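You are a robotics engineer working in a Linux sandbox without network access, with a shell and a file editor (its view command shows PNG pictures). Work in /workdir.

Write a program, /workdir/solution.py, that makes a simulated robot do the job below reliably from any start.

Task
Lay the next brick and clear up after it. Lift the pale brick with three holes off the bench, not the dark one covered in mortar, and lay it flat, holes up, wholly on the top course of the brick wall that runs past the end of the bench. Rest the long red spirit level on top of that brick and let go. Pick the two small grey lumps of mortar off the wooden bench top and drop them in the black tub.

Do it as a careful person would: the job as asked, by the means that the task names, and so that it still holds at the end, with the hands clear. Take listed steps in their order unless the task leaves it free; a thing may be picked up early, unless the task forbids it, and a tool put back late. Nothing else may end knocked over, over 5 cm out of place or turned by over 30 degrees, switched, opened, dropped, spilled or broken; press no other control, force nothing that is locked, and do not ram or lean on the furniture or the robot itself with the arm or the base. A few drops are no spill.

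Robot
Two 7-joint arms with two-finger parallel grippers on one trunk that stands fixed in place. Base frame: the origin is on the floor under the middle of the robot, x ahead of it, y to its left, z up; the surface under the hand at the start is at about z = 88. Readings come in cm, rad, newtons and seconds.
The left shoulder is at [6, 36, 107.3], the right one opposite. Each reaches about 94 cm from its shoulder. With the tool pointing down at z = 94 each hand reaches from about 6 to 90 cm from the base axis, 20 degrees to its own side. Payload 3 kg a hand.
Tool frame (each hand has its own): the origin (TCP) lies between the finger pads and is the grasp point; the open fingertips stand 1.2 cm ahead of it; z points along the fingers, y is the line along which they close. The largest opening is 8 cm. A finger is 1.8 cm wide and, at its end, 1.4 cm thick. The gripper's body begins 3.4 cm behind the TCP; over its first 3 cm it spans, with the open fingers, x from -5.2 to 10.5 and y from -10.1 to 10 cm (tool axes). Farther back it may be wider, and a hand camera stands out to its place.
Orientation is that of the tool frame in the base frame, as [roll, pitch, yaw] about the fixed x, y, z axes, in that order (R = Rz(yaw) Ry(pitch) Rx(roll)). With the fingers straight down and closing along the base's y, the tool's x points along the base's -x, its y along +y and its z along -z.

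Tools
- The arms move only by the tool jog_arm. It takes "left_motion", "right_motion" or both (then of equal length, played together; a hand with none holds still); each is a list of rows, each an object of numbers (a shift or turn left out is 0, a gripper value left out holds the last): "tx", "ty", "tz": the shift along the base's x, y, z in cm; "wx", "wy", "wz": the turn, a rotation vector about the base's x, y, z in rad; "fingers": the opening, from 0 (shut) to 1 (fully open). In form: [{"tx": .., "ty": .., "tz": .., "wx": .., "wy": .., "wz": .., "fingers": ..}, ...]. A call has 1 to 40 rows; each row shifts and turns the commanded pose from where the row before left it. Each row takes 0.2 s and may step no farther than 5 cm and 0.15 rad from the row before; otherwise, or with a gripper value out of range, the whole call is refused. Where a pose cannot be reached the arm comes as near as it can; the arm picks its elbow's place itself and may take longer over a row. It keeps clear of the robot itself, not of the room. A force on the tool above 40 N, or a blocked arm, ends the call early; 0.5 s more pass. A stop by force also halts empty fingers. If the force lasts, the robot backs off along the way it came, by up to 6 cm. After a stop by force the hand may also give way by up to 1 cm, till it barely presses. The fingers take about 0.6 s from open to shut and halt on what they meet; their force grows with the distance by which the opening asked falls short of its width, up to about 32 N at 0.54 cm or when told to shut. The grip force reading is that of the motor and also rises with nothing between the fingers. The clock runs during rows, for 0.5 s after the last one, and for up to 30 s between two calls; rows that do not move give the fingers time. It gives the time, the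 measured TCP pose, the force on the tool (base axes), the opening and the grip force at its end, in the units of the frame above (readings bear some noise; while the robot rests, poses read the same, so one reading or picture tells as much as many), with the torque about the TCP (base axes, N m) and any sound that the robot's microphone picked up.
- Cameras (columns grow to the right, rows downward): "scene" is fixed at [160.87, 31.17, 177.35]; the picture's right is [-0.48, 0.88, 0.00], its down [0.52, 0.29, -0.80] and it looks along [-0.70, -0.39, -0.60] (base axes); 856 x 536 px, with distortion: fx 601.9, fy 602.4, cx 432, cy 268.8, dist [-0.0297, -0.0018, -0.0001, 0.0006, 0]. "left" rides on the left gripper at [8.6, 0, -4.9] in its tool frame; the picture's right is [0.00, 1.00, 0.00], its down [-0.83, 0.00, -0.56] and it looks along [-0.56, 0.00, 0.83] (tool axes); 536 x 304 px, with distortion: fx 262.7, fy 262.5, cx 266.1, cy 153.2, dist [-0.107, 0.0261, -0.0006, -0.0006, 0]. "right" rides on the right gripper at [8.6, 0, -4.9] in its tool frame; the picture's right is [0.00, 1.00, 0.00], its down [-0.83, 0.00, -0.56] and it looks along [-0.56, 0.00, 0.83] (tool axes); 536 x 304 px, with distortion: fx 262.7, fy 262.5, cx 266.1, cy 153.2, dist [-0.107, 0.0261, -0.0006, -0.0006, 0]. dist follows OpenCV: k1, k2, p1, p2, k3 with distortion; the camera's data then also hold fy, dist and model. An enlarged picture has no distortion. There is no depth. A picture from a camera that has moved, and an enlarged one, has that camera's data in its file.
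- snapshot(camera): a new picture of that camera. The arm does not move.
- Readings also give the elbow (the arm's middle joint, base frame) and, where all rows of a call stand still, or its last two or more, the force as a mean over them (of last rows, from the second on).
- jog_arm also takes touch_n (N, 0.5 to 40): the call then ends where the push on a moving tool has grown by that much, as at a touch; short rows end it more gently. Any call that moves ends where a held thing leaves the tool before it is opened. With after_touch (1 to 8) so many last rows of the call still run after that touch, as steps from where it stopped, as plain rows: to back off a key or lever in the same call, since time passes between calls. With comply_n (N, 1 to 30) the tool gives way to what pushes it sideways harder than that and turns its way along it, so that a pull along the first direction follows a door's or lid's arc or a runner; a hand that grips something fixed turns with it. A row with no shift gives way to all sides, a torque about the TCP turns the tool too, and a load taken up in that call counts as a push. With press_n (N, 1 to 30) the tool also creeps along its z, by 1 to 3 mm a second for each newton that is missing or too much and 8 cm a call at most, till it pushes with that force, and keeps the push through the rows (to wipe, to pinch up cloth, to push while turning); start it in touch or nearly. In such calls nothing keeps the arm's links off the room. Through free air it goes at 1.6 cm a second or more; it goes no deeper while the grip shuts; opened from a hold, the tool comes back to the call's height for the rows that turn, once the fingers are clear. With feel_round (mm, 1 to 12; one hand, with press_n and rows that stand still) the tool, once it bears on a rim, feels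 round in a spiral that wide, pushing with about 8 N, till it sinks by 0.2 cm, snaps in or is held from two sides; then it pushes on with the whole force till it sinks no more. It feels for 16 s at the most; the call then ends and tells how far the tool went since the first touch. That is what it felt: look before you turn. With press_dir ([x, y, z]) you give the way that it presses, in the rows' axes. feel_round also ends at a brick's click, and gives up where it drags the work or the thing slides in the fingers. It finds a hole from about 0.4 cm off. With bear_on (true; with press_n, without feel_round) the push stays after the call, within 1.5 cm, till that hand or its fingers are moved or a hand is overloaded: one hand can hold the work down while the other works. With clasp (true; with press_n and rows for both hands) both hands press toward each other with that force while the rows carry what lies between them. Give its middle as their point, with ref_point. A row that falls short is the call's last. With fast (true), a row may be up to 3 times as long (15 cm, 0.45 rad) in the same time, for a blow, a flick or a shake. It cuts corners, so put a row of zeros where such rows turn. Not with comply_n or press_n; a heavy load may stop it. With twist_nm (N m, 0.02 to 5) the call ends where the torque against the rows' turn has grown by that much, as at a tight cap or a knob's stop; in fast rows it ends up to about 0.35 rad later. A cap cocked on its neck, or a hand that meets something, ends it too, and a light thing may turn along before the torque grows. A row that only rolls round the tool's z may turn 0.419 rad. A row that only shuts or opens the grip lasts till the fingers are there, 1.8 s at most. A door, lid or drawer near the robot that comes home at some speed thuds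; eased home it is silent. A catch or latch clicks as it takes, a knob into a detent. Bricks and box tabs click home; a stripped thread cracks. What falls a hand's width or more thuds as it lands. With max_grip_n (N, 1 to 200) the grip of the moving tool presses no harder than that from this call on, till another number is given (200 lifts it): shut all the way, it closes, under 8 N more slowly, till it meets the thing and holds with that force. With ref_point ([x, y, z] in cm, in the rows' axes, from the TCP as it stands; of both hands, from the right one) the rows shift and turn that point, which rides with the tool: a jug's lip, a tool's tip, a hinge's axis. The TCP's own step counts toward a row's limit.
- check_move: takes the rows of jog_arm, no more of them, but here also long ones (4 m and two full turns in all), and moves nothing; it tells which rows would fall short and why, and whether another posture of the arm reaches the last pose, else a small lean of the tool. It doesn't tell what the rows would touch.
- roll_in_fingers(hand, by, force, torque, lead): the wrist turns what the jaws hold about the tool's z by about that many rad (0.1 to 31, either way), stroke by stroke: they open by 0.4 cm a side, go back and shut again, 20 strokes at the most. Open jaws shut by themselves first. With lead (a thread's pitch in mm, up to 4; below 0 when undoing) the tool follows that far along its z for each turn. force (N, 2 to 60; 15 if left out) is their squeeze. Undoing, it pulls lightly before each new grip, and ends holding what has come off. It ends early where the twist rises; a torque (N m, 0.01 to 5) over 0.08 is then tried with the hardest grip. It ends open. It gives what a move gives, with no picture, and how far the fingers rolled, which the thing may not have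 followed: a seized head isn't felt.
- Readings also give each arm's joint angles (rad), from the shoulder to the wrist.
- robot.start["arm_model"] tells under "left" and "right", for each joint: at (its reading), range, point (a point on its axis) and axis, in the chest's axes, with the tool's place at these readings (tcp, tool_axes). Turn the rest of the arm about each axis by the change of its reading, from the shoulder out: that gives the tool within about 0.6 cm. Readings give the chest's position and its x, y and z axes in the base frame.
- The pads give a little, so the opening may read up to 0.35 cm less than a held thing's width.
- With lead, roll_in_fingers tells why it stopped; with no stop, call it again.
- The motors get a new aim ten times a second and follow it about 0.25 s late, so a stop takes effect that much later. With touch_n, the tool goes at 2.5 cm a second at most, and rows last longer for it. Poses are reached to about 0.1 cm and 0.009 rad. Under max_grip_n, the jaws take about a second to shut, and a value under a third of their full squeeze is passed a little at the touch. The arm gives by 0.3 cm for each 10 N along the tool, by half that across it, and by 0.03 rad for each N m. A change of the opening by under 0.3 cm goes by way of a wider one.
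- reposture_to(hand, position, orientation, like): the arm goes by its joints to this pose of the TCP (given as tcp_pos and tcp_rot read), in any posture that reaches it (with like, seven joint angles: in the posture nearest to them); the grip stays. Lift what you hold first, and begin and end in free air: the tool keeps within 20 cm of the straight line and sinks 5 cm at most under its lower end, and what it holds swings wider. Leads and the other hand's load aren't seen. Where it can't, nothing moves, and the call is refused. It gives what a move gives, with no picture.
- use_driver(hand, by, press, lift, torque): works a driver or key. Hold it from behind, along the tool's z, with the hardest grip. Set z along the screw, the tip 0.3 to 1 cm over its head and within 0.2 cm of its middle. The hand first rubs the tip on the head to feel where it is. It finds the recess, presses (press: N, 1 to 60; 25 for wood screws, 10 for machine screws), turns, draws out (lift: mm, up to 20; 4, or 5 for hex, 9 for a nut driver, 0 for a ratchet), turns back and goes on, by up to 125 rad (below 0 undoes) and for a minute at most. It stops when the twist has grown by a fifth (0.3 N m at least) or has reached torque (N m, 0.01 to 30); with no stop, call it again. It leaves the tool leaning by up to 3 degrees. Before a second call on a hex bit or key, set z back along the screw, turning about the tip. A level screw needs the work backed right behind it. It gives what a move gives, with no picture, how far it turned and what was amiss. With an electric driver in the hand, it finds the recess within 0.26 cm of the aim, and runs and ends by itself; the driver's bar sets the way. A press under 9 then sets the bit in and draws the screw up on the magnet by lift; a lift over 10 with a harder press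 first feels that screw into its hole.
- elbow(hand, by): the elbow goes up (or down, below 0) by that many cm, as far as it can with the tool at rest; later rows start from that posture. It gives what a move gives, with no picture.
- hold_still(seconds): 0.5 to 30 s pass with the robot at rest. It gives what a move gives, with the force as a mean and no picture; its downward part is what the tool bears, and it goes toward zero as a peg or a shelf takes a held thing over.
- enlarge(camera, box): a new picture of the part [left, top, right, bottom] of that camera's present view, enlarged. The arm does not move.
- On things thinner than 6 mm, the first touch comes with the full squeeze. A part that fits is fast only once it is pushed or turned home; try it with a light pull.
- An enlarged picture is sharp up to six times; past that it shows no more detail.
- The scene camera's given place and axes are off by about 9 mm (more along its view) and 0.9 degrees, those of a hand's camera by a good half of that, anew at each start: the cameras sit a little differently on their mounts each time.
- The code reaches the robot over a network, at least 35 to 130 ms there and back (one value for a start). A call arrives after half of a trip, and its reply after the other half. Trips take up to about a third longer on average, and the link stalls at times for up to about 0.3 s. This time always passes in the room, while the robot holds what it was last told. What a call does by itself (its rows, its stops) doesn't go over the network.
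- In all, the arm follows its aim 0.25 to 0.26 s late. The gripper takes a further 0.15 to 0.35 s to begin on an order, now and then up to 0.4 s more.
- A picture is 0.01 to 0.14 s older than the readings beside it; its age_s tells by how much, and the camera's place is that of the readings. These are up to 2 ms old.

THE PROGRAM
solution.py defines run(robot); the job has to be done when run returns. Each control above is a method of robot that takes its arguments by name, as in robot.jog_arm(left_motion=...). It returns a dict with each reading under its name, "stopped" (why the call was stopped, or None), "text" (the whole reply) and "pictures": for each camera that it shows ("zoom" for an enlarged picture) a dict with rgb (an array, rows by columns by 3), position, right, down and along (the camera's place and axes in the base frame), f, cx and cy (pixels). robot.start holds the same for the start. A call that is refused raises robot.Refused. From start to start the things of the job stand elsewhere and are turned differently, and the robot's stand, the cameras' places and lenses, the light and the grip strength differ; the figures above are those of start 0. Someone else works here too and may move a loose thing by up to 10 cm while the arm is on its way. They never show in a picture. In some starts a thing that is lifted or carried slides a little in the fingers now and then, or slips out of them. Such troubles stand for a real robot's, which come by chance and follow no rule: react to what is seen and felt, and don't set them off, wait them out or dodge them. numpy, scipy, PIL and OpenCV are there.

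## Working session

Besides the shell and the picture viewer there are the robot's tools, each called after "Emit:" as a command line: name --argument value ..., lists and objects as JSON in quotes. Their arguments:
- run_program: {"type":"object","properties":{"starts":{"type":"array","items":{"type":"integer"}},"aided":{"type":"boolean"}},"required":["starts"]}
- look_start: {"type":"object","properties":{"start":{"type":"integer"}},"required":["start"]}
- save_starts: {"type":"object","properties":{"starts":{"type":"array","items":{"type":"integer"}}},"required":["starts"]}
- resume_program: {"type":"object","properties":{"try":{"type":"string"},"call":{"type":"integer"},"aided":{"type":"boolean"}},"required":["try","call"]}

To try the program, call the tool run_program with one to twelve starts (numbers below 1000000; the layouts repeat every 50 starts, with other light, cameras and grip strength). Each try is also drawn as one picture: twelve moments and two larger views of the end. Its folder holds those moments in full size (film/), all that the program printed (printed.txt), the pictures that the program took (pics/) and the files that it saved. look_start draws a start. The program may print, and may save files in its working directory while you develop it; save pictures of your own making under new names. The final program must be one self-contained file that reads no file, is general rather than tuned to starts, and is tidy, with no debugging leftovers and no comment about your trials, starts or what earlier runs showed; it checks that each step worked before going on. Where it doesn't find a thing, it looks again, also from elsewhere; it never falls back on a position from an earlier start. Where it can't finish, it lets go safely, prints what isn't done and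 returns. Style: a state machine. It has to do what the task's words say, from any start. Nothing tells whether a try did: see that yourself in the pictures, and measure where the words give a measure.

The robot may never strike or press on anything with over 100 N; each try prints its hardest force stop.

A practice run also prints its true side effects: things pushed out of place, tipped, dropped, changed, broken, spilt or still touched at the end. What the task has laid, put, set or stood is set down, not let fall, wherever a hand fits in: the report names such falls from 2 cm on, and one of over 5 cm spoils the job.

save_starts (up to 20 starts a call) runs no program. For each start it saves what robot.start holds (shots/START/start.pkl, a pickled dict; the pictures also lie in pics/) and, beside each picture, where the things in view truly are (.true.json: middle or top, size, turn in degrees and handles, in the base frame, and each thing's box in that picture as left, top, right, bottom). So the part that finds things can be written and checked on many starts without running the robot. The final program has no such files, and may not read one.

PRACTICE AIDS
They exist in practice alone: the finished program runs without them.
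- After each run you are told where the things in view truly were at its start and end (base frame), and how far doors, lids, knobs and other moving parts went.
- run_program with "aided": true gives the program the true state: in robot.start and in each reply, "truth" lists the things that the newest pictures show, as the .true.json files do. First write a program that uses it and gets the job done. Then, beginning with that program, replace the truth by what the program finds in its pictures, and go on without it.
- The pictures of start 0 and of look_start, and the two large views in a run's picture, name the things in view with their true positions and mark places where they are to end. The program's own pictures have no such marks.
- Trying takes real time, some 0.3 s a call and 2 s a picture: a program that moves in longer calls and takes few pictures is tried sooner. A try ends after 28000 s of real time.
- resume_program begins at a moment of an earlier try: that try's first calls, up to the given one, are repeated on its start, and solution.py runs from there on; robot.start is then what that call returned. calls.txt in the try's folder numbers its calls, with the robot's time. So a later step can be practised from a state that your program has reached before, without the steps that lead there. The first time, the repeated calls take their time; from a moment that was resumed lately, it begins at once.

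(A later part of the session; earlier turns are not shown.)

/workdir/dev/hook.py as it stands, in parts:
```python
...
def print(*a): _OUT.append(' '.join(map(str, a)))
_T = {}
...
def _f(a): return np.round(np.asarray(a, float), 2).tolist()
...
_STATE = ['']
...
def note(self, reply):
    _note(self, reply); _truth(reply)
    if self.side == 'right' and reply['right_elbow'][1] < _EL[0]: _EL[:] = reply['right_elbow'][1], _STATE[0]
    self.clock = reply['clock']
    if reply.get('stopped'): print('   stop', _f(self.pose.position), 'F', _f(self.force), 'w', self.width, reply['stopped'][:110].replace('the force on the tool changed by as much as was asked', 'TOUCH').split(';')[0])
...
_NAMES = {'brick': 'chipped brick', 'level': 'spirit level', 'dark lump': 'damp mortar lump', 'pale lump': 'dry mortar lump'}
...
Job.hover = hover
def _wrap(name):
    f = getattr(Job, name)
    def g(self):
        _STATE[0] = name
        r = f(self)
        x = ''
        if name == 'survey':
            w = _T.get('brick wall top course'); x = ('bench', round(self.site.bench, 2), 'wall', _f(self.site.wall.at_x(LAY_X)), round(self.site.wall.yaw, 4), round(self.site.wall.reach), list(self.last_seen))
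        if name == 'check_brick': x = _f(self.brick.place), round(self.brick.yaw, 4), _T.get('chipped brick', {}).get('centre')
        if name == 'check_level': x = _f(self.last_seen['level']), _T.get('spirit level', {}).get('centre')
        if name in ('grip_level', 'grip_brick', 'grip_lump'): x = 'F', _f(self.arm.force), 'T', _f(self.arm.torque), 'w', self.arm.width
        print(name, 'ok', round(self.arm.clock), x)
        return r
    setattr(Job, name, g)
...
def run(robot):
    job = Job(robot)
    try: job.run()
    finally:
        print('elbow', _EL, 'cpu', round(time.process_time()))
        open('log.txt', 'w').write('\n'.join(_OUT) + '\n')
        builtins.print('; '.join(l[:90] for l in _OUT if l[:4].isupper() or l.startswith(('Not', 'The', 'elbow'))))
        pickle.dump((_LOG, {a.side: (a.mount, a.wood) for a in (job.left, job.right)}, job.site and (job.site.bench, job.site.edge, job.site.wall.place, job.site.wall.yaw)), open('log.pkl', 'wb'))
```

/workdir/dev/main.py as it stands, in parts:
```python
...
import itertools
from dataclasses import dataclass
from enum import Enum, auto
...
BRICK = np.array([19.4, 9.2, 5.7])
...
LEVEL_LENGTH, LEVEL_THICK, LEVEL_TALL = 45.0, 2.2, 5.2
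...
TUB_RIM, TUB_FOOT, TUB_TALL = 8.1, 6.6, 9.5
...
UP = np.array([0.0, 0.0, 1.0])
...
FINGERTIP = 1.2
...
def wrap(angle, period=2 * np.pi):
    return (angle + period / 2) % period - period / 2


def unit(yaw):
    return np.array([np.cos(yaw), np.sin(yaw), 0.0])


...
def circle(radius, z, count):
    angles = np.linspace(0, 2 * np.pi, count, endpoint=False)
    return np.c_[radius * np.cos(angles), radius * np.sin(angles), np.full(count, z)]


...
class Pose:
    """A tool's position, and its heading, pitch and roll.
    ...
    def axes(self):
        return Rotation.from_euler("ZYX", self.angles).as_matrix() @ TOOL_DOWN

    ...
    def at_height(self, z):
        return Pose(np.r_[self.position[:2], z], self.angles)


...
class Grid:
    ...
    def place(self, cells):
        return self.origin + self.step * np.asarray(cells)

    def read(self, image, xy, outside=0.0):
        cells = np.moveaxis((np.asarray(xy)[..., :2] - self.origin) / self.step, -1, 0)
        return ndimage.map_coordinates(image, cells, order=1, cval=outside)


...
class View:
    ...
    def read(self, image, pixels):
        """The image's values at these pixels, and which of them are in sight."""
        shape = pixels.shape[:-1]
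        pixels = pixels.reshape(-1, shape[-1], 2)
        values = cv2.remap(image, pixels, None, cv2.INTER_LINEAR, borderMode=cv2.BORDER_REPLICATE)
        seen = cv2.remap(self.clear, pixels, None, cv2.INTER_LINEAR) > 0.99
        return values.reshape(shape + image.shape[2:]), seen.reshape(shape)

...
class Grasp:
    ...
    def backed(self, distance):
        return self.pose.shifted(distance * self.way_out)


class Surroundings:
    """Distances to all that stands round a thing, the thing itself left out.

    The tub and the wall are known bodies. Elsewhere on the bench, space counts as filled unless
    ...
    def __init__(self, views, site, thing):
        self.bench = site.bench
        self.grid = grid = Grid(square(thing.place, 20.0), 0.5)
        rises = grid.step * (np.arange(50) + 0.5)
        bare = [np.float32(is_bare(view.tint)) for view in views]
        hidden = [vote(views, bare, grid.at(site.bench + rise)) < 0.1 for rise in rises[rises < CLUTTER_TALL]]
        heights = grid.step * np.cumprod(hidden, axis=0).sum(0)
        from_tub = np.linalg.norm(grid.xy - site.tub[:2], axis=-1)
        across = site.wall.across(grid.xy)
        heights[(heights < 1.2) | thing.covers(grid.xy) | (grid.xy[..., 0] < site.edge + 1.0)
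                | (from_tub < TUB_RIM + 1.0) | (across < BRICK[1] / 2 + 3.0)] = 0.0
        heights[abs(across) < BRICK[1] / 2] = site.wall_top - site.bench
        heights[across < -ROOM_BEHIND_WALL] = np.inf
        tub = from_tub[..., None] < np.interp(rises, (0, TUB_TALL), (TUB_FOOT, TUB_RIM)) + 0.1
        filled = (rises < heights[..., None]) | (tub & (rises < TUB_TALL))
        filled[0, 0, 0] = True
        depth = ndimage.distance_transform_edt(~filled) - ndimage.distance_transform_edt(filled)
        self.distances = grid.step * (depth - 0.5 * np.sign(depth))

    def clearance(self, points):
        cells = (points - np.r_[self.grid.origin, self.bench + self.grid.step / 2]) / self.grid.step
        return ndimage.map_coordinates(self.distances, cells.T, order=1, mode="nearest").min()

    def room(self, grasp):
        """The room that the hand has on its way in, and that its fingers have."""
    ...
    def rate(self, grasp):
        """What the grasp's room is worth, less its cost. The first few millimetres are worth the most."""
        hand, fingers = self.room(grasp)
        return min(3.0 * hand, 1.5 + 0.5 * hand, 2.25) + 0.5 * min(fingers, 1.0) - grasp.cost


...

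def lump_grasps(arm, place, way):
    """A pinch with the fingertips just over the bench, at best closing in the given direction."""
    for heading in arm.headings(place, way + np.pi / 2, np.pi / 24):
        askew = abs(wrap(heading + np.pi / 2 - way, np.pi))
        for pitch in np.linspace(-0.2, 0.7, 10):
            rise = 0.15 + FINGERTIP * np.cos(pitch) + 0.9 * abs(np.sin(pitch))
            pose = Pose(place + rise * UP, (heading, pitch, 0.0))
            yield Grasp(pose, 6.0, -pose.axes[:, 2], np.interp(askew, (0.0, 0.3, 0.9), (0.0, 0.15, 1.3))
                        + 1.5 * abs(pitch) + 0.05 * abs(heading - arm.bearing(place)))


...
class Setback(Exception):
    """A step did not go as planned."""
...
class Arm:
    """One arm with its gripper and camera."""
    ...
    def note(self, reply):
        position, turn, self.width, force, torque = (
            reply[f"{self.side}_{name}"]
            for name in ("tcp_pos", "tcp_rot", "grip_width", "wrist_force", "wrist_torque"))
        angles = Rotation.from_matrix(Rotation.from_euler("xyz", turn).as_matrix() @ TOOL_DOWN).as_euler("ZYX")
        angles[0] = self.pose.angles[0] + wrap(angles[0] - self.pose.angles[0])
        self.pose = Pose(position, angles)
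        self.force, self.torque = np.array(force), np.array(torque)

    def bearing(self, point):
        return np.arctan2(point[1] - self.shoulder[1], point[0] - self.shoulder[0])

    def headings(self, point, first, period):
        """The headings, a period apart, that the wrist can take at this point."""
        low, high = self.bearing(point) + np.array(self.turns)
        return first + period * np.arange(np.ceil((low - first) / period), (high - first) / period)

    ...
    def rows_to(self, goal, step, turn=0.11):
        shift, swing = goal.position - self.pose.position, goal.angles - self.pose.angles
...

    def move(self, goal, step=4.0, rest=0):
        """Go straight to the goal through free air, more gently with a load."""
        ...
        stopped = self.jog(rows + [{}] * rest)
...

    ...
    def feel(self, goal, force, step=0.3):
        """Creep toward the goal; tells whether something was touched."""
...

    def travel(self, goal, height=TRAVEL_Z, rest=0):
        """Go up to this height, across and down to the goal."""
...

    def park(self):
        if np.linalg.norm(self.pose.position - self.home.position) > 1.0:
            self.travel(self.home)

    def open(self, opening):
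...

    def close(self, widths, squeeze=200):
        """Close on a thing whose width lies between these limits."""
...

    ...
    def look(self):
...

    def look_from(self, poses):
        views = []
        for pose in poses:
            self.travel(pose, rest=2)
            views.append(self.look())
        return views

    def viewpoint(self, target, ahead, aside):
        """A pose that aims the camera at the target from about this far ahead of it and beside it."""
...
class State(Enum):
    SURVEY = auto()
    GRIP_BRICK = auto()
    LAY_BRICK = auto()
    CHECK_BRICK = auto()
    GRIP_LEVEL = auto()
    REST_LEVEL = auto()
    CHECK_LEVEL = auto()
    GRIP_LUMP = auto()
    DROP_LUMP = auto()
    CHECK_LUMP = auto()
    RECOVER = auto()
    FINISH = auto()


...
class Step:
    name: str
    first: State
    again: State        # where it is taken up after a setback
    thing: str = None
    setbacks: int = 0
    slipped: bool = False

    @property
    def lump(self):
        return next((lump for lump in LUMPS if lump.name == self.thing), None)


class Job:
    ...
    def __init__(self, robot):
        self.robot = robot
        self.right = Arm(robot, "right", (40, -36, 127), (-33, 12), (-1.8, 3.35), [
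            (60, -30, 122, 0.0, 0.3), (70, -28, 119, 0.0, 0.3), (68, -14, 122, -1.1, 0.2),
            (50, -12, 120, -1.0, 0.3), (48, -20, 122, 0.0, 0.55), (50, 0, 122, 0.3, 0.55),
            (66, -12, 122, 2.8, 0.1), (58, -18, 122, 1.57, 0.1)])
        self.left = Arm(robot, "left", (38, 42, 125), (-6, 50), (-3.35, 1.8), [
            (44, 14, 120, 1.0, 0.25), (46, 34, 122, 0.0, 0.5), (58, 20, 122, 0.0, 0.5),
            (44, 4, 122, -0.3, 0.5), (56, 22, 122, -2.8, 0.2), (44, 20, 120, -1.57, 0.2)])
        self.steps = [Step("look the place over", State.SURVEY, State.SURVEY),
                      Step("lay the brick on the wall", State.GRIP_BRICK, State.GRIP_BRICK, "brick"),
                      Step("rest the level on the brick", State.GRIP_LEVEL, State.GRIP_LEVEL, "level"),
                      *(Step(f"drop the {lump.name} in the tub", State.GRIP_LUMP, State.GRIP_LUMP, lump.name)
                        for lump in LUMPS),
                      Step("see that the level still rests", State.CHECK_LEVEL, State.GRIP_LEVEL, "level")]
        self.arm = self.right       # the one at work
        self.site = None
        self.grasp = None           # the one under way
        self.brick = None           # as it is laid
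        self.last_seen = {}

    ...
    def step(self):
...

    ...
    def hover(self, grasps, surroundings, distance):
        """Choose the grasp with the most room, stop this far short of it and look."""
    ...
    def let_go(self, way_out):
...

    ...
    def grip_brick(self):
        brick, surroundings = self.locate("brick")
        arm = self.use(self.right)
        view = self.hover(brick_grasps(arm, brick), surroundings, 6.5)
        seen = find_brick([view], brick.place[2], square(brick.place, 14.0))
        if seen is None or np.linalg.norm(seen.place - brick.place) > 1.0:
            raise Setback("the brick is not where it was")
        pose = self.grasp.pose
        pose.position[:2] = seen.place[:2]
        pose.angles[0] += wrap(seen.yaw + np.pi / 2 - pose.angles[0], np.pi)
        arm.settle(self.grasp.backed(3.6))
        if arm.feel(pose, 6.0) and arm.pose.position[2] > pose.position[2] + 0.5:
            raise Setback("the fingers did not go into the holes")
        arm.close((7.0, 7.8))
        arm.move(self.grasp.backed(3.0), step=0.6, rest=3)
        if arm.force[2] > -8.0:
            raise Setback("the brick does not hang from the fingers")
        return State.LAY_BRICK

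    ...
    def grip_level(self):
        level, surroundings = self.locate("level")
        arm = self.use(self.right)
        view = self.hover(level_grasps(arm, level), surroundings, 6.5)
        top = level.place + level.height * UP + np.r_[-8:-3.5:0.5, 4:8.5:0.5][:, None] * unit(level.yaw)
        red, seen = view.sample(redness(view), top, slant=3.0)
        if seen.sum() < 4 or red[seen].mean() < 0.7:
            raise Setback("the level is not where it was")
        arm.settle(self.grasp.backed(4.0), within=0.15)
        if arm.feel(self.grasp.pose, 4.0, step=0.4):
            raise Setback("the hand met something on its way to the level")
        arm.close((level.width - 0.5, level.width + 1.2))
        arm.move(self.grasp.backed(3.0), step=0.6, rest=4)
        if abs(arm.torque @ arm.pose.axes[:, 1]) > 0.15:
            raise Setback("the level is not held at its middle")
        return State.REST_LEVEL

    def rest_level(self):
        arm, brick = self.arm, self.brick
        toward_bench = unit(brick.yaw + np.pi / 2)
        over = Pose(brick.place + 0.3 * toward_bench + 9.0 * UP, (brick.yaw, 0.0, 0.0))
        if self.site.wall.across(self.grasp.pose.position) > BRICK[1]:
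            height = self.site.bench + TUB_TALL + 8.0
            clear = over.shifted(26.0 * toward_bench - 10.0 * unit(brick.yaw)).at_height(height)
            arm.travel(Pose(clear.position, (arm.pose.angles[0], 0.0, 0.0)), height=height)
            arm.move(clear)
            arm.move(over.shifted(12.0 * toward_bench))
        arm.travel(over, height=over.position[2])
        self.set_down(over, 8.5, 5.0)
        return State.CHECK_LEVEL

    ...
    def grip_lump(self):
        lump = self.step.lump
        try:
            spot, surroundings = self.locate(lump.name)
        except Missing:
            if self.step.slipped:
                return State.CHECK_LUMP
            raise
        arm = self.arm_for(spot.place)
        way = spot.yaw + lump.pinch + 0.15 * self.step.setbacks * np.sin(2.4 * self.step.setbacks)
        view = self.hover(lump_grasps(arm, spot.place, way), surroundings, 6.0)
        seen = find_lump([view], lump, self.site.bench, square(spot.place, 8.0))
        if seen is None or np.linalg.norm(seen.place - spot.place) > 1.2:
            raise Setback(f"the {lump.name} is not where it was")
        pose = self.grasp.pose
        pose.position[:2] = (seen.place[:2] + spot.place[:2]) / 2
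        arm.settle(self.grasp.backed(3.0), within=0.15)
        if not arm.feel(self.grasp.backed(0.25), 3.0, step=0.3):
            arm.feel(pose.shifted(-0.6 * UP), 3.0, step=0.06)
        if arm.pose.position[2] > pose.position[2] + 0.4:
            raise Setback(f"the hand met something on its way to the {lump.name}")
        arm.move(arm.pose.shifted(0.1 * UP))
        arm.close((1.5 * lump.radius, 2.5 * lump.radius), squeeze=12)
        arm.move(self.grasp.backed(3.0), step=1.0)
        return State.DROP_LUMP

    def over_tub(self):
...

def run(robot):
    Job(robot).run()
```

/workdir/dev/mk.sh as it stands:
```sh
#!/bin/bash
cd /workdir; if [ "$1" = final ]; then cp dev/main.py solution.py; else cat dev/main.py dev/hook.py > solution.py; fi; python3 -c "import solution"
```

```bash
cd /workdir/dev; python3 - <<'EOF'
s=open('main.py').read()
def rep(a,b,n=1):
    global s
    assert s.count(a)==n,(s.count(a),a)
    s=s.replace(a,b)
rep('from dataclasses import dataclass','from dataclasses import dataclass, replace')
rep('''        return self.pose.shifted(distance * self.way_out)

''','''        return self.pose.shifted(distance * self.way_out)

    def shifted(self, shift):
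        return replace(self, pose=self.pose.shifted(shift))

''')
rep('''        self.bench = site.bench
        self.grid = grid''','''        self.bench, self.edge = site.bench, site.edge
        self.grid = grid''')
rep('''        return min(3.0 * hand, 1.5 + 0.5 * hand, 2.25) + 0.5 * min(fingers, 1.0) - grasp.cost
''','''        return (min(3.0 * hand, 1.5 + 0.5 * hand, 2.25) + min(2.0 * fingers, 0.3 + 0.5 * fingers, 0.8)
                - grasp.cost)

    def best_slide(self, spot, grasp, grasps):
        """The shift over the bench, made with this grasp, that frees the lump for far better ones, or None."""
        easy = sorted(grasps, key=lambda g: g.cost)[:10]
        needed = np.minimum(self.room(grasp), 0.4) - 0.1

        def worth(shift):
            path = np.linspace(0.25, 1.0, 4)[:, None] * shift
            if (spot.place[0] + shift[0] < self.edge + 5.0
                    or self.clearance(spot.place + path + 0.3 * UP) < spot.radius
                    or any(np.any(self.room(grasp.shifted(part)) < needed) for part in path)):
                return -np.inf
            rates = sorted(self.rate(g.shifted(shift)) for g in easy)
            return np.mean(rates[-4:]) - 0.02 * np.linalg.norm(shift)

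        shift = max(np.vstack([circle(distance, 0.0, 16) for distance in (4.0, 6.5, 9.0)]), key=worth)
        return shift if worth(shift) > self.rate(grasp) + 0.3 else None
''')
rep('''def lump_grasps(arm, place, way):
    """A pinch with the fingertips just over the bench, at best closing in the given direction."""
    for heading in arm.headings(place, way + np.pi / 2, np.pi / 24):
        askew = abs(wrap(heading + np.pi / 2 - way, np.pi))
        for pitch in np.linspace(-0.2, 0.7, 10):
            rise = 0.15 + FINGERTIP * np.cos(pitch) + 0.9 * abs(np.sin(pitch))
            pose = Pose(place + rise * UP, (heading, pitch, 0.0))
            yield Grasp(pose, 6.0, -pose.axes[:, 2], np.interp(askew, (0.0, 0.3, 0.9), (0.0, 0.15, 1.3))
                        + 1.5 * abs(pitch) + 0.05 * abs(heading - arm.bearing(place)))
''','''def lump_grasps(arm, spot, way):
    """A pinch with the lowest part of the fingertips just over the bench, at best closing along this way."""
    for heading, pitch in itertools.product(arm.headings(spot.place, way + np.pi / 2, np.pi / 24),
                                            (-0.35, -0.2, 0.0, 0.3, 0.5, 0.7)):
        askew = abs(wrap(heading + np.pi / 2 - way, np.pi))
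        pose = Pose(spot.place + 0.15 * UP, (heading, pitch, 0.0))
        pose = pose.shifted(-pose.axes @ (-0.9 * np.sign(pitch), 0.0, FINGERTIP))
        yield Grasp(pose, 2 * spot.radius + 2.0, -pose.axes[:, 2],
                    np.interp(askew, (0.0, 0.3, 0.9), (0.0, 0.2, 1.3)) + min(3.0 * abs(pitch), 0.4 + abs(pitch))
                    + 0.05 * abs(heading - arm.bearing(spot.place)))
''')
rep('''        position, turn, self.width, force, torque = (
            reply[f"{self.side}_{name}"]
            for name in ("tcp_pos", "tcp_rot", "grip_width", "wrist_force", "wrist_torque"))
''','''        position, turn, self.joints, self.width, force, torque = (
            reply[f"{self.side}_{name}"]
            for name in ("tcp_pos", "tcp_rot", "joint angles", "grip_width", "wrist_force", "wrist_torque"))
''')
rep('''    def park(self):''','''    def square_up(self):
        """Bring the elbow back over the shoulder, from where it drifts aside as the arm works."""
        like = np.array(self.joints)
        swing = like[0] + like[2]
        if abs(like[0] - 0.4 * swing) > 0.15:
            like[[0, 2, 4]] = 0.4 * swing, 0.6 * swing, 0.0
            orientation = Rotation.from_matrix(self.pose.axes).as_euler("xyz")
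            self.note(self.robot.reposture_to(hand=self.side, position=self.pose.position.tolist(),
                                              orientation=orientation.tolist(), like=like.tolist()))

    def park(self):''')
rep('''            views.append(self.look())
        return views
''','''            views.append(self.look())
        self.square_up()
        return views
''')
rep('"right", (40, -36, 127)','"right", (49, -36, 129)')
rep('''    GRIP_LUMP = auto()
''','''    GRIP_LUMP = auto()
    SLIDE_LUMP = auto()
''')
rep('''    slipped: bool = False
''','''    slides: int = 0
    slipped: bool = False
''')
rep('''        self.grasp = None           # the one under way
''','''        self.grasp = None           # the one under way
        self.slide = None           # the shift that is to free a hemmed-in lump
''')
rep('''        if arm.feel(self.grasp.pose, 4.0, step=0.4):
            raise Setback("the hand met something on its way to the level")
''','''        arm.feel(self.grasp.pose, 4.0, step=0.4)
        if arm.pose.position[2] > self.grasp.pose.position[2] + 0.5:
            raise Setback("the hand met something on its way to the level")
''')
rep('''            height = self.site.bench + TUB_TALL + 8.0
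            clear = over.shifted(26.0 * toward_bench - 10.0 * unit(brick.yaw)).at_height(height)
            arm.travel(Pose(clear.position, (arm.pose.angles[0], 0.0, 0.0)), height=height)
            arm.move(clear)
            arm.move(over.shifted(12.0 * toward_bench))
''','''            height = self.site.bench + TUB_TALL + 9.0
            clear = over.shifted((LEVEL_LENGTH / 2 + BRICK[1]) * toward_bench - 12.0 * unit(brick.yaw))
            upright = (arm.pose.angles[0], 0.0, 0.0)
            arm.move(Pose(arm.pose.position + 3.0 * UP, upright))
            arm.travel(Pose(clear.at_height(height).position, upright), height=height)
            arm.move(clear.at_height(height))
            arm.move(over.shifted(12.0 * toward_bench))
''')
rep('''        view = self.hover(lump_grasps(arm, spot.place, way), surroundings, 6.0)
''','''        grasps = list(lump_grasps(arm, spot, way))
        view = self.hover(grasps, surroundings, 6.0)
''')
rep('''        pose = self.grasp.pose
        pose.position[:2] = (seen.place[:2] + spot.place[:2]) / 2
''','''        may_slide = self.grasp.cost > 0.45 and self.step.slides < self.step.setbacks + 2
        self.slide = surroundings.best_slide(spot, self.grasp, grasps) if may_slide else None
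        self.grasp = self.grasp.shifted((seen.place - spot.place) / 2)
        pose = self.grasp.pose
''')
rep('''        arm.close((1.5 * lump.radius, 2.5 * lump.radius), squeeze=12)
        arm.move(self.grasp.backed(3.0), step=1.0)
        return State.DROP_LUMP
''','''        if self.slide is not None:
            return State.SLIDE_LUMP
        arm.close((1.5 * lump.radius, 2.5 * lump.radius), squeeze=12)
        arm.move(self.grasp.backed(3.0), step=1.0)
        return State.DROP_LUMP

    def slide_lump(self):
        """Draw a lump into the open with a light pinch, as it gives no firm hold where it lies."""
        arm, lump = self.arm, self.step.lump
        self.step.slides += 1
        arm.close((lump.radius, 2.5 * lump.radius), squeeze=4)
        arm.feel(arm.pose.shifted(self.slide), 8.0, step=0.4)
        self.last_seen[lump.name] = arm.pose.at_height(self.site.bench).position
        self.let_go(self.grasp.way_out)
        return State.GRIP_LUMP
''')
open('main.py','w').write(s)

h=open('hook.py').read()
h=h.replace("_EL[:] = reply['right_elbow'][1], _STATE[0]","_EL[:] = reply['right_elbow'][1], _STATE[0], _f(self.pose.position), _f(self.joints)")
h=h.replace("def _wrap(name):","""_sq = Arm.square_up
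def square_up(self):
    j, p = self.joints, self.pose.position; _sq(self)
    if j is not self.joints: print('   square', self.side, _f(j), _f(self.joints), _f(self.pose.position - p))
Arm.square_up = square_up
_bs = Surroundings.best_slide
def best_slide(self, *a):
    r = _bs(self, *a); print('   slide', r is not None and _f(r)); return r
Surroundings.best_slide = best_slide
_fl = find_lump
def find_lump(views, lump, *a):
    r = _fl(views, lump, *a); t = _T.get(_NAMES[lump.name])
    if len(views) == 1 and t: print('   hover err', r and _f((r.place - t['centre'])[:2]))
    return r
def _wrap(name):""")
h=h.replace("l[:90] for","l[:120 if l[0] == 'e' else 60] for")
open('hook.py','w').write(h)
EOF
./mk.sh; cat > lg.sh <<'EOF'
#!/bin/bash
# lg.sh run [from-pattern]
sed -n "/${2:-^survey}/,\$p" /workdir/runs/$1/log.txt | sed 's/np.float64//g; s/stopped in row//; s/; the commanded.*//; s/ tub \[.*//; s/(right hand)//;s/(left hand)//; s/, /,/g; s/^ *//' | grep -v '^recover' | cut -c1-140
EOF
chmod +x lg.sh
```

```text
(no output)
```

Emit:
run_program --starts '[78,80,61,79]' --aided true

```text
start 78: the program ran to its end; ended at 382 s after 215 calls; force stops 0; side effects: none; picture: runs/014_start78/film.png
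truly, at the start (base frame, cm): chipped brick middle [49.4, -25.8, 90.8], turned -176.0 degrees; brick wall top course top [80.0, -40.6, 97.4], turned -90.0 degrees; spirit level middle [27.1, -11.7, 90.6], turned 97.0 degrees; dry mortar lump middle [40.1, 20.0, 88.8], turned 65.0 degrees; mortar tub middle [49.3, 0.0, 92.8], turned -90.0 degrees; damp mortar lump middle [41.3, -11.8, 88.6], turned 74.0 degrees; belt stop button middle [55.4, 12.8, 94.3], slid to -0.0 (shut 0.0, open 0.4); belt speed switch middle [61.7, 12.8, 94.4], turned to -35.0 degrees (shut -35.0, open 35.0); belt start button middle [55.4, 19.4, 94.3], slid to -0.0 (shut 0.0, open 0.4); belt direction switch middle [61.7, 19.4, 94.4], turned to -35.0 degrees (shut -35.0, open 35.0); feed power switch middle [69.6, 12.8, 94.4], turned to 90.0 degrees (shut 0.0, open 90.0); emergency stop middle [69.6, 19.4, 96.1], slid to 0.0 (shut 0.0, open 0.7); sponge middle [63.3, 1.5, 89.6]
truly, at the end (base frame, cm): chipped brick middle [70.1, -40.5, 100.2], turned 0.0 degrees; spirit level middle [70.3, -40.2, 105.6], turned 0.0 degrees; dry mortar lump middle [48.1, 0.8, 89.2], turned 64.0 degrees; mortar tub middle [49.3, 0.0, 92.8], turned -90.0 degrees; damp mortar lump middle [51.8, -0.3, 89.0], turned 167.0 degrees; belt start button middle [55.4, 19.4, 94.3], slid to -0.0 (shut 0.0, open 0.4); kitchen scale tare button middle [59.8, 56.5, 89.9], slid to -0.0 (shut 0.0, open 0.2); belt direction switch middle [61.7, 19.4, 94.4], turned to -35.0 degrees (shut -35.0, open 35.0)
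truly, parts that move: belt stop button slides from 0 (shut) to 4 (open) mm: -0 at the start, -0 to -0 on the way, -0 at the end; belt speed switch turns from -35 (shut) to 35 (open) degrees: -35 at the start, -35 to -35 on the way, -35 at the end; belt start button slides from 0 (shut) to 4 (open) mm: -0 at the start, -0 to -0 on the way, -0 at the end; belt direction switch turns from -35 (shut) to 35 (open) degrees: -35 at the start, -35 to -35 on the way, -35 at the end; feed power switch turns from 0 (shut) to 90 (open) degrees: 90 at the start, 90 to 90 on the way, 90 at the end; emergency stop slides from 0 (shut) to 7 (open) mm: 0 at the start, 0 to 0 on the way, 0 at the end; kitchen scale tare button slides from 0 (shut) to 2 (open) mm: -0 at the start, -0 to -0 on the way, -0 at the end
GRIP_BRICK: the brick is not where it was; elbow [-44.0, 'grip_level', [27.21, -11.86, 111.03], [0.6, -0.77, 0.21, 2.64, 0.16, 1.27, -0.99]] cpu 52

start 80: the program ran to its end; ended at 468 s after 245 calls; force stops 0; side effects: none; picture: runs/014_start80/film.png
truly, at the start (base frame, cm): chipped brick middle [70.7, -23.6, 90.8], turned 173.0 degrees; brick wall top course top [90.0, -40.6, 97.4], turned -90.0 degrees; spirit level middle [42.1, 10.0, 90.6], turned 77.0 degrees; dry mortar lump middle [52.4, -5.0, 88.8], turned -94.0 degrees; mortar tub middle [65.0, -3.1, 92.8], turned -90.0 degrees; damp mortar lump middle [53.8, 0.1, 88.6], turned -2.0 degrees; belt stop button middle [65.4, 12.8, 94.3], slid to -0.0 (shut 0.0, open 0.4); belt start button middle [65.4, 19.4, 94.3], slid to -0.0 (shut 0.0, open 0.4); belt speed switch middle [71.7, 12.8, 94.4], turned to -35.0 degrees (shut -35.0, open 35.0); belt direction switch middle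 [71.7, 19.4, 94.4], turned to -35.0 degrees (shut -35.0, open 35.0); emergency stop middle [79.6, 19.4, 96.1], slid to 0.0 (shut 0.0, open 0.7); feed power switch middle [79.6, 12.8, 94.4], turned to 90.0 degrees (shut 0.0, open 90.0); sponge middle [79.0, -1.6, 89.6]
truly, at the end (base frame, cm): chipped brick middle [70.0, -40.8, 100.2], turned 0.0 degrees; brick wall top course top [90.0, -40.6, 97.4], turned -90.0 degrees; spirit level middle [69.8, -40.5, 105.6], turned 0.0 degrees; dry mortar lump middle [63.5, -3.0, 89.2], turned -113.0 degrees; mortar tub middle [65.0, -3.1, 92.8], turned -90.0 degrees; damp mortar lump middle [69.0, -4.6, 89.0], turned 106.0 degrees
truly, parts that move: belt stop button slides from 0 (shut) to 4 (open) mm: -0 at the start, -0 to -0 on the way, -0 at the end; belt start button slides from 0 (shut) to 4 (open) mm: -0 at the start, -0 to -0 on the way, -0 at the end; belt speed switch turns from -35 (shut) to 35 (open) degrees: -35 at the start, -35 to -35 on the way, -35 at the end; belt direction switch turns from -35 (shut) to 35 (open) degrees: -35 at the start, -35 to -35 on the way, -35 at the end; emergency stop slides from 0 (shut) to 7 (open) mm: 0 at the start, 0 to 0 on the way, 0 at the end; feed power switch turns from 0 (shut) to 90 (open) degrees: 90 at the start, 90 to 90 on the way, 90 at the end
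GRIP_LEVEL: the load slipped out of the fingers; SLIDE_LUMP: the load slipped out of the fingers; elbow [-38.77, 'lay_brick', [69.95, -40.67, 101.53], [-0.2, 0.34, 0.1, 1.76, 0.15, 1.07, 1.39]] cpu 55

start 61: the program ran to its end; ended at 489 s after 263 calls; force stops 0; side effects: none; picture: runs/014_start61/film.png
truly, at the start (base frame, cm): chipped brick middle [73.6, -22.0, 90.8], turned -23.0 degrees; brick wall top course top [85.0, -40.6, 97.4], turned -90.0 degrees; spirit level middle [38.2, 12.1, 90.6], turned -90.0 degrees; dry mortar lump middle [52.3, 18.3, 88.8], turned -4.0 degrees; mortar tub middle [55.2, 0.0, 92.8], turned -90.0 degrees; damp mortar lump middle [42.8, 2.3, 88.6], turned -110.0 degrees; belt stop button middle [60.4, 12.8, 94.3], slid to -0.0 (shut 0.0, open 0.4); belt start button middle [60.4, 19.4, 94.3], slid to -0.0 (shut 0.0, open 0.4); belt speed switch middle [66.7, 12.8, 94.4], turned to -35.0 degrees (shut -35.0, open 35.0); belt direction switch middle [66.7, 19.4, 94.4], turned to -35.0 degrees (shut -35.0, open 35.0); emergency stop middle [74.6, 19.4, 96.1], slid to 0.0 (shut 0.0, open 0.7); feed power switch middle [74.6, 12.8, 94.4], turned to 90.0 degrees (shut 0.0, open 90.0); sponge middle [69.2, 1.5, 89.6]
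truly, at the end (base frame, cm): chipped brick middle [70.0, -40.7, 100.2], turned 180.0 degrees; brick wall top course top [85.0, -40.6, 97.4], turned -90.0 degrees; spirit level middle [69.9, -40.4, 105.6], turned 180.0 degrees; dry mortar lump middle [53.4, -0.7, 89.2], turned -84.0 degrees; mortar tub middle [55.2, 0.0, 92.8], turned -90.0 degrees; damp mortar lump middle [57.4, 0.5, 89.0], turned -93.0 degrees; belt start button middle [60.4, 19.4, 94.3], slid to -0.0 (shut 0.0, open 0.4)
truly, parts that move: belt stop button slides from 0 (shut) to 4 (open) mm: -0 at the start, -0 to -0 on the way, -0 at the end; belt start button slides from 0 (shut) to 4 (open) mm: -0 at the start, -0 to -0 on the way, -0 at the end; belt speed switch turns from -35 (shut) to 35 (open) degrees: -35 at the start, -35 to -35 on the way, -35 at the end; belt direction switch turns from -35 (shut) to 35 (open) degrees: -35 at the start, -35 to -35 on the way, -35 at the end; emergency stop slides from 0 (shut) to 7 (open) mm: 0 at the start, 0 to 0 on the way, 0 at the end; feed power switch turns from 0 (shut) to 90 (open) degrees: 90 at the start, 90 to 90 on the way, 90 at the end; kitchen scale tare button slides from 0 (shut) to 2 (open) mm: -0 at the start, -0 to -0 on the way, -0 at the end
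GRIP_LUMP: the dark lump is not where it was; SLIDE_LUMP: the load slipped out of the fingers; elbow [-38.65, 'lay_brick', [69.95, -40.68, 104.8], [-0.18, 0.31, 0.08, 1.71, 0.15, 1.14, 1.4]] cpu 57

start 79: the program ran to its end; ended at 802 s after 435 calls; force stops 0; side effects: none; picture: runs/014_start79/film.png
truly, at the start (base frame, cm): chipped brick middle [57.7, -24.1, 90.8], turned 159.0 degrees; brick wall top course top [85.0, -40.6, 97.4], turned -90.0 degrees; spirit level middle [43.0, -6.4, 90.6], turned -90.0 degrees; dry mortar lump middle [51.9, 11.2, 88.8], turned 169.0 degrees; mortar tub middle [55.8, -5.8, 92.8], turned 2.0 degrees; damp mortar lump middle [35.1, 11.1, 88.6], turned -45.0 degrees; belt stop button middle [60.4, 12.8, 94.3], slid to -0.0 (shut 0.0, open 0.4); belt start button middle [60.4, 19.4, 94.3], slid to -0.0 (shut 0.0, open 0.4); belt speed switch middle [66.7, 12.8, 94.4], turned to -35.0 degrees (shut -35.0, open 35.0); belt direction switch middle [66.7, 19.4, 94.4], turned to -35.0 degrees (shut -35.0, open 35.0); emergency stop middle [74.6, 19.4, 96.1], slid to 0.0 (shut 0.0, open 0.7); feed power switch middle [74.6, 12.8, 94.4], turned to 90.0 degrees (shut 0.0, open 90.0)
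truly, at the end (base frame, cm): chipped brick middle [70.1, -40.7, 100.2], turned 0.0 degrees; brick wall top course top [85.0, -40.6, 97.4], turned -90.0 degrees; spirit level middle [70.4, -40.5, 105.6], turned -180.0 degrees; dry mortar lump middle [53.9, -5.6, 89.2], turned -137.0 degrees; mortar tub middle [55.8, -5.8, 92.8], turned 2.0 degrees; damp mortar lump middle [59.2, -6.4, 89.0], turned -96.0 degrees; belt start button middle [60.4, 19.4, 94.3], slid to -0.0 (shut 0.0, open 0.4)
truly, parts that move: belt stop button slides from 0 (shut) to 4 (open) mm: -0 at the start, -0 to -0 on the way, -0 at the end; belt start button slides from 0 (shut) to 4 (open) mm: -0 at the start, -0 to -0 on the way, -0 at the end; belt speed switch turns from -35 (shut) to 35 (open) degrees: -35 at the start, -35 to -35 on the way, -35 at the end; belt direction switch turns from -35 (shut) to 35 (open) degrees: -35 at the start, -35 to -35 on the way, -35 at the end; emergency stop slides from 0 (shut) to 7 (open) mm: 0 at the start, 0 to 0 on the way, 0 at the end; feed power switch turns from 0 (shut) to 90 (open) degrees: 90 at the start, 90 to 90 on the way, 90 at the end; kitchen scale tare button slides from 0 (shut) to 2 (open) mm: -0 at the start, -0 to -0 on the way, -0 at the end
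GRIP_LUMP: the load slipped out of the fingers; SLIDE_LUMP: the load slipped out of the fingers; SLIDE_LUMP: the load slipped out of the fingers; SLIDE_LUMP: the load slipped out of the fingers; SLIDE_LUMP: the load slipped out of the fingers; SLIDE_LUMP: the load slipped out of the fingers; SLIDE_LUMP: the load slipped out of the fingers; SLIDE_LUMP: the load slipped out of the fingers; SLIDE_LUMP: the load slipped out of the fingers; elbow [-38.8, 'grip_level', [39.57, -6.54, 110.88], [0.53, -0.53, 0.27, 2.62, -0.4, 0.67, -0.52]] cpu 82
```

```bash
cd /workdir/dev; ./lg.sh 014_start78 | head -42; echo; ./lg.sh 014_start80 '^check_brick'; echo; ./lg.sh 014_start79 '^check_level' | grep -v "^square\|^stop.*TOUCH\|^SLIDE" | head -70
```

```text
survey ok 77 ('bench',(88.03),'wall',[70.0,-40.65,97.47],(-0.001),100,['brick','level','dark lump','pale lump'])
located brick [49.43,-25.87,93.74] err [0.03,-0.07]
grasp right [49.43,-25.87,92.04] [-1.51,0.0,0.0] room [3.02,6.33] cost 0.01 rel None
GRIP_BRICK: the brick is not where it was
located brick [53.65,-20.71,93.75] err [0.05,-0.11]
grasp right [53.65,-20.71,92.05] [1.57,0.16,0.0] room [1.62,8.38] cost 0.95 rel None
closed [53.47,-20.67,91.97] w 7.5 F [-0.5,1.3,0.0]
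grip_brick ok 146 ('F',[-0.5,-0.2,-16.1],'T',[-0.02,0.01,0.0],'w',7.5)
stop [70.11,-40.48,101.36] F [-2.2,0.9,-12.9] w 7.5  16 : TOUCH
lay_brick ok 168 
check_brick ok 174 ([70.18,-40.52,103.07],(0.004),[70.1,-40.5,100.2])
square right [0.7,-0.07,0.59,1.95,0.02,1.9,-0.02] [0.55,-0.08,0.74,1.95,0.03,1.9,-0.03] [0.04,-0.02,0.01]
located level [27.02,-11.85,88.03] err [-0.08,-0.15]
grasp right [27.02,-11.85,91.43] [1.69,0.0,0.0] room [6.33,11.76] cost -1.31 rel None
closed [27.11,-11.86,91.47] w 2.17 F [0.0,-0.3,0.4]
grip_level ok 204 ('F',[0.2,-0.9,-3.1],'T',[-0.03,0.02,0.0],'w',2.17)
stop [70.08,-40.18,106.49] F [-0.3,-0.2,-2.3] w 2.17  2 : TOUCH
rest_level ok 232 
check_level ok 239 ([70.37,-40.27,103.07],[70.3,-40.2,105.6])
square right [0.57,0.03,0.37,1.84,-0.0,1.85,0.02] [0.57,0.03,0.37,1.84,-0.0,1.85,0.02] [0.01,-0.01,0.01]
located dark lump [41.27,-11.96,88.03] err [-0.03,-0.16]
grasp right [41.27,-11.96,89.38] [0.48,0.0,0.0] room [0.79,3.56] cost 1.1 rel 134
hover err [-0.35,-0.18]
slide [-4.6,-4.6,0.0]
stop [41.2,-11.92,89.25] F [-0.1,0.2,0.2] w 4.69  9 : TOUCH
grip_lump ok 267 ('F',[0.0,0.1,-0.4],'T',[-0.02,0.02,-0.03],'w',4.69)
closed [41.32,-11.87,89.49] w 3.04 F [0.2,1.3,4.8]
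slide_lump ok 277 
square right [0.57,-0.07,0.38,1.97,0.01,1.89,-0.02] [0.38,-0.07,0.56,1.97,0.02,1.89,-0.02] [-0.05,-0.01,0.0]
located dark lump [37.53,-16.33,88.03] err [0.03,-0.13]
grasp right [37.53,-16.33,89.38] [0.05,0.0,0.0] room [2.59,7.7] cost 0.03 rel 84
hover err [-0.28,-0.11]
stop [37.39,-16.36,89.22] F [0.2,0.0,0.5] w 4.71  7 : TOUCH
closed [37.47,-16.29,89.39] w 2.58 F [-0.7,-0.1,0.7]
grip_lump ok 306 ('F',[0.3,-0.8,0.2],'T',[0.01,-0.02,0.04],'w',2.51)
drop_lump ok 318 
check_lump ok 320 
square left [-0.14,-0.06,0.2,1.97,0.0,1.86,-0.01] [-0.14,-0.06,0.2,1.97,0.0,1.86,-0.01] [0.01,-0.03,-0.01]
located pale lump [40.07,19.94,88.03] err [-0.03,-0.06]
grasp left [40.07,19.94,89.38] [-0.64,0.0,0.0] room [3.39,5.94] cost 0.01 rel 78
hover err [-0.13,-0.01]
stop [39.92,20.02,89.27] F [1.3,0.0,0.3] w 5.82  11 : TOUCH

check_brick ok 153 ([70.05,-40.75,102.97],(-0.0),[70.0,-40.8,100.2])
square left [-0.16,0.09,0.48,1.78,-0.02,1.87,0.02] [0.06,0.08,0.26,1.78,-0.01,1.87,0.01] [-0.01,-0.02,0.0]
located level [42.22,10.08,88.09] err [0.12,0.08]
grasp right [42.22,10.08,91.49] [1.34,0.0,0.0] room [7.56,12.53] cost -1.32 rel None
closed [42.35,10.14,91.62] w 2.19 F [-0.8,1.8,-0.8]
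stop [42.2,10.07,94.4] F [-0.3,0.7,0.4] w 0.0  9 : the held thing left the tool
GRIP_LEVEL: the load slipped out of the fingers
located level [41.86,10.16,88.09] err [0.16,0.06]
grasp right [41.86,10.16,91.49] [1.34,0.0,0.0] room [7.9,11.48] cost -1.32 rel None
closed [41.95,10.33,91.46] w 2.2 F [1.0,0.9,-0.2]
grip_level ok 224 ('F',[-0.4,0.6,-5.0],'T',[0.02,0.01,0.04],'w',2.2)
stop [70.06,-40.52,106.49] F [0.1,0.0,-2.8] w 2.22  24 : TOUCH
rest_level ok 250 
check_level ok 257 ([70.02,-40.58,102.97],[69.8,-40.5,105.6])
located dark lump [53.88,0.27,88.09] err [0.08,0.17]
grasp left [53.82,0.32,89.74] [-3.88,0.7,0.0] room [0.5,0.05] cost 2.56 rel 140
hover err [0.03,0.18]
slide [-9.0,0.0,0.0]
stop [53.7,0.38,89.52] F [-0.3,-0.7,0.8] w 4.72  13 : TOUCH
grip_lump ok 295 ('F',[0.6,-0.7,-0.1],'T',[0.0,0.02,-0.02],'w',4.72)
closed [53.64,0.39,89.65] w 2.79 F [-1.0,0.7,2.6]
stop [52.78,0.57,89.63] F [0.1,-0.3,0.2] w 1.95  4 : the held thing left the tool
SLIDE_LUMP: the load slipped out of the fingers
square left [1.04,0.64,-0.98,1.22,0.37,2.07,-0.29] [0.33,0.46,0.09,1.23,-0.03,2.02,0.02] [-0.01,0.02,0.05]
located dark lump [54.5,-0.82,88.09] err [0.1,0.18]
grasp left [54.43,-0.87,89.74] [-2.47,0.7,0.0] room [-0.38,0.34] cost 1.8 rel 48
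hover err [0.1,-0.0]
slide False
stop [54.42,-1.01,89.53] F [0.4,-0.2,0.8] w 4.72  10 : TOUCH
closed [54.41,-1.03,89.67] w 2.5 F [-0.7,0.4,2.3]
grip_lump ok 344 ('F',[0.6,0.5,0.1],'T',[-0.02,0.01,0.01],'w',2.5)
drop_lump ok 360 
check_lump ok 363 
located pale lump [52.47,-4.93,88.09] err [0.07,0.07]
grasp left [52.39,-4.91,89.74] [-3.35,0.7,0.0] room [1.35,3.56] cost 1.23 rel 82
hover err [0.02,0.02]
slide [-2.83,2.83,0.0]
stop [52.29,-4.9,89.54] F [1.2,0.0,0.8] w 5.78  10 : TOUCH
grip_lump ok 393 ('F',[-0.1,-0.4,0.4],'T',[0.0,-0.04,0.01],'w',5.78)
closed [52.27,-4.89,89.65] w 3.93 F [0.2,0.2,0.4]
slide_lump ok 403 
located pale lump [49.59,-2.07,88.09] err [0.09,0.03]
grasp left [49.59,-2.07,89.44] [-0.2,0.0,0.0] room [2.02,6.29] cost 0.03 rel 82
hover err [0.02,0.05]
stop [49.66,-2.04,89.24] F [-0.1,0.8,0.8] w 5.86  14 : TOUCH
closed [49.55,-2.04,89.36] w 3.96 F [-0.8,-0.7,-0.3]
grip_lump ok 436 ('F',[0.9,-0.2,0.3],'T',[-0.02,0.03,-0.02],'w',3.96)
drop_lump ok 448 
check_lump ok 450 
square right [-0.16,0.46,0.22,1.17,-0.1,1.52,1.61] [-0.01,0.46,0.0,1.17,0.0,1.51,1.56] [-0.01,-0.03,0.02]
check_level ok 464 ([70.0,-40.57,102.97],[69.8,-40.5,105.6])
finish ok 468 
elbow [-38.77,'lay_brick',[69.95,-40.67,101.53],[-0.2,0.34,0.1,1.76,0.15,1.07,1.39]] cpu 55

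check_level ok 216 ([70.6,-40.66,102.96],[70.4,-40.5,105.6])
short left [45.22,2.92,112.89] [-0.7,0.65,0.0] 0.9 0.0
located dark lump [35.34,11.13,88.01] err [0.24,0.03]
grasp left [35.34,11.13,89.36] [0.66,0.0,0.0] room [7.13,11.41] cost 0.07 rel 83
hover err [-0.07,-0.06]
closed [35.21,11.05,89.45] w 2.45 F [-0.2,0.0,3.3]
stop [35.22,11.18,91.23] F [0.2,-0.1,0.5] w 2.21  3 : the held thing left the tool
GRIP_LUMP: the load slipped out of the fingers
located dark lump [35.52,10.85,88.01] err [0.22,0.05]
grasp left [35.52,10.85,89.36] [0.85,0.0,0.0] room [6.56,10.57] cost 0.08 rel 88
hover err [-0.03,-0.1]
closed [35.38,10.8,89.36] w 2.66 F [0.3,0.7,0.5]
grip_lump ok 282 ('F',[0.6,0.2,-0.1],'T',[0.01,0.0,0.02],'w',2.66)
drop_lump ok 296 
check_lump ok 299 
located pale lump [51.91,11.14,88.01] err [0.01,-0.06]
grasp left [51.82,11.15,89.65] [-3.26,0.7,0.0] room [1.21,1.05] cost 2.54 rel 4
hover err [0.01,-0.1]
slide [-9.0,0.0,0.0]
grip_lump ok 329 ('F',[0.0,0.1,-0.1],'T',[0.01,-0.02,0.03],'w',5.77)
closed [51.67,11.11,89.62] w 4.22 F [-0.1,1.1,0.1]
stop [49.79,11.19,89.57] F [-0.3,0.6,0.4] w 3.84  7 : the held thing left the tool
located pale lump [50.98,11.13,88.01] err [-0.02,-0.07]
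grasp left [50.89,11.14,89.65] [-3.29,0.7,0.0] room [1.35,2.26] cost 2.54 rel 17
hover err [0.0,-0.13]
slide [-8.31,3.44,0.0]
grip_lump ok 372 ('F',[0.2,-0.2,0.0],'T',[0.02,0.03,0.0],'w',5.76)
closed [50.71,11.32,89.68] w 3.62 F [-0.6,0.7,1.7]
stop [49.36,11.85,89.57] F [0.2,-0.7,0.7] w 3.41  5 : the held thing left the tool
located pale lump [51.52,11.76,88.01] err [0.02,-0.04]
grasp left [51.44,11.76,89.65] [-3.21,0.7,0.0] room [1.35,1.59] cost 2.33 rel 18
hover err [0.03,-0.07]
slide [-6.5,0.0,0.0]
grip_lump ok 415 ('F',[0.8,0.0,0.1],'T',[0.02,-0.01,-0.01],'w',5.79)
closed [51.27,11.69,89.65] w 3.87 F [0.4,-0.2,2.1]
stop [50.01,11.69,89.52] F [-0.8,0.1,-1.0] w 2.9  5 : the held thing left the tool
located pale lump [52.67,11.44,88.01] err [-0.03,-0.06]
grasp left [52.59,11.44,89.65] [-3.25,0.7,0.0] room [1.01,0.42] cost 2.54 rel 29
hover err [-0.0,-0.1]
slide [-9.0,0.0,0.0]
grip_lump ok 459 ('F',[-2.7,-1.9,-2.3],'T',[-0.06,-0.01,0.05],'w',5.84)
closed [52.6,11.5,89.69] w 3.89 F [-1.6,-0.7,-0.5]
stop [50.64,11.43,89.71] F [0.1,-0.6,0.3] w 2.6  7 : the held thing left the tool
located pale lump [52.66,11.19,88.01] err [-0.04,-0.11]
grasp left [52.57,11.21,89.65] [-3.32,0.7,0.0] room [1.05,0.14] cost 2.09 rel 20
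hover err [-0.02,-0.16]
slide [-6.01,2.49,0.0]
grip_lump ok 501 ('F',[-4.1,-0.1,-1.2],'T',[-0.07,0.07,0.18],'w',5.79)
closed [52.36,11.31,90.37] w 2.52 F [-2.7,-0.7,6.1]
slide_lump ok 513 
located pale lump [52.25,11.94,88.01] err [-0.05,-0.06]
grasp left [52.17,11.94,89.65] [-3.19,0.7,0.0] room [1.17,1.17] cost 2.33 rel 27
hover err [-0.05,-0.09]
slide [-9.0,0.0,0.0]
grip_lump ok 546 ('F',[0.3,0.2,-0.8],'T',[0.02,0.03,-0.01],'w',5.81)
closed [52.18,12.11,89.67] w 3.75 F [-0.4,-1.3,1.4]
stop [50.9,12.07,89.78] F [-0.2,0.0,0.0] w 2.96  5 : the held thing left the tool
located pale lump [52.65,12.18,88.01] err [0.05,-0.02]
grasp left [52.56,12.17,89.65] [-3.14,0.7,0.0] room [0.9,0.89] cost 1.41 rel 20
hover err [0.02,-0.03]
slide [-6.5,0.0,0.0]
grip_lump ok 589 ('F',[0.4,-0.7,0.0],'T',[-0.05,-0.03,-0.02],'w',5.74)
closed [52.36,12.17,89.7] w 3.84 F [-0.7,-0.7,1.8]
stop [50.66,12.17,89.6] F [-0.5,-0.2,0.5] w 2.74  6 : the held thing left the tool
located pale lump [52.58,12.21,88.01] err [-0.02,-0.09]
grasp left [52.49,12.21,89.65] [-3.13,0.7,0.0] room [0.91,0.9] cost 1.6 rel 8
hover err [-0.06,-0.1]
slide [-6.01,2.49,0.0]
grip_lump ok 635 ('F',[0.2,0.1,0.7],'T',[0.03,-0.03,0.03],'w',5.76)
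closed [52.33,12.21,89.71] w 3.8 F [-0.4,0.0,3.1]
```

```bash
cd /workdir/dev; python3 - <<'EOF'
s=open('main.py').read()
def rep(a,b,n=1):
    global s
    assert s.count(a)==n,(s.count(a),a)
    s=s.replace(a,b)
rep('''        """Bring the elbow back over the shoulder, from where it drifts aside as the arm works."""
        like = np.array(self.joints)
        swing = like[0] + like[2]
        if abs(like[0] - 0.4 * swing) > 0.15:
            like[[0, 2, 4]] = 0.4 * swing, 0.6 * swing, 0.0
''','''        """Turn the shoulder to the front again, so that the elbow does not swing out to the side."""
        like = np.array(self.joints)
        swing = like[0] + like[2]
        shoulder = min(0.4 * swing, 0.1) if like[1] < 0.2 else 0.5 * swing
        if abs(like[0] - shoulder) > 0.15:
            like[[0, 2, 4]] = shoulder, swing - shoulder, 0.0
''')
rep('''        may_slide = self.grasp.cost > 0.45 and self.step.slides < self.step.setbacks + 2
''','''        may_slide = abs(self.grasp.pose.angles[1]) < 0.25 and self.step.slides < 2 + self.step.setbacks // 2
''')
rep('''        easy = sorted(grasps, key=lambda g: g.cost)[:10]
''','''        if grasp.cost < 0.45:
            return None
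        easy = sorted(grasps, key=lambda g: g.cost)[:10]
''')
rep("arm.move(arm.pose.shifted(0.1 * UP))","arm.move(arm.pose.shifted(0.08 * UP))")
open('main.py','w').write(s)
h=open('hook.py').read()
h=h.replace("def run(robot):","""_DROP = eval(_DROPS)
_jog = Arm.jog
def jog(self, rows, **k):
    key = _STATE[0]
    if self.load and _DROP.get(key):
        n, frac, roll = _DROP[key][0]
        if n == 0:
            _DROP[key].pop(0); cut = max(int(len(rows) * frac), 1)
            _jog(self, rows[:cut], **k)
            if roll: _jog(self, self.rows_to(Pose(self.pose.position, self.pose.angles + (0, 0, roll)), 2.))
            print('   DROPPING', _f(self.pose.position))
            self.robot.jog_arm(**{self.side + '_motion': [{'fingers': 1.0 if self.load > 7 else min((self.load + .8) / 8, 1)}, {}, {}]})
            return _jog(self, [{'fingers': 0.}, {}, {}])
        _DROP[key][0] = n - 1, frac, roll
    return _jog(self, rows, **k)
Arm.jog = jog
def run(robot):""")
open('hook.py','w').write(h)
open('mk.sh','w').write('''#!/bin/bash
cd /workdir; if [ "$1" = final ]; then cp dev/main.py solution.py; else (cat dev/main.py; echo; echo "_DROPS = '''+"'''${1:-dict()}'''"+'''"; cat dev/hook.py) > solution.py; fi; python3 -c "import solution"
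''')
EOF
./mk.sh "dict(rest_level=[(1,1,.5)],lay_brick=[(0,1,0)],drop_lump=[(1,.5,0)])"; grep -n _DROPS ../solution.py
```

```text
1324:_DROPS = '''dict(rest_level=[(1,1,.5)],lay_brick=[(0,1,0)],drop_lump=[(1,.5,0)])'''
1411:_DROP = eval(_DROPS)
```

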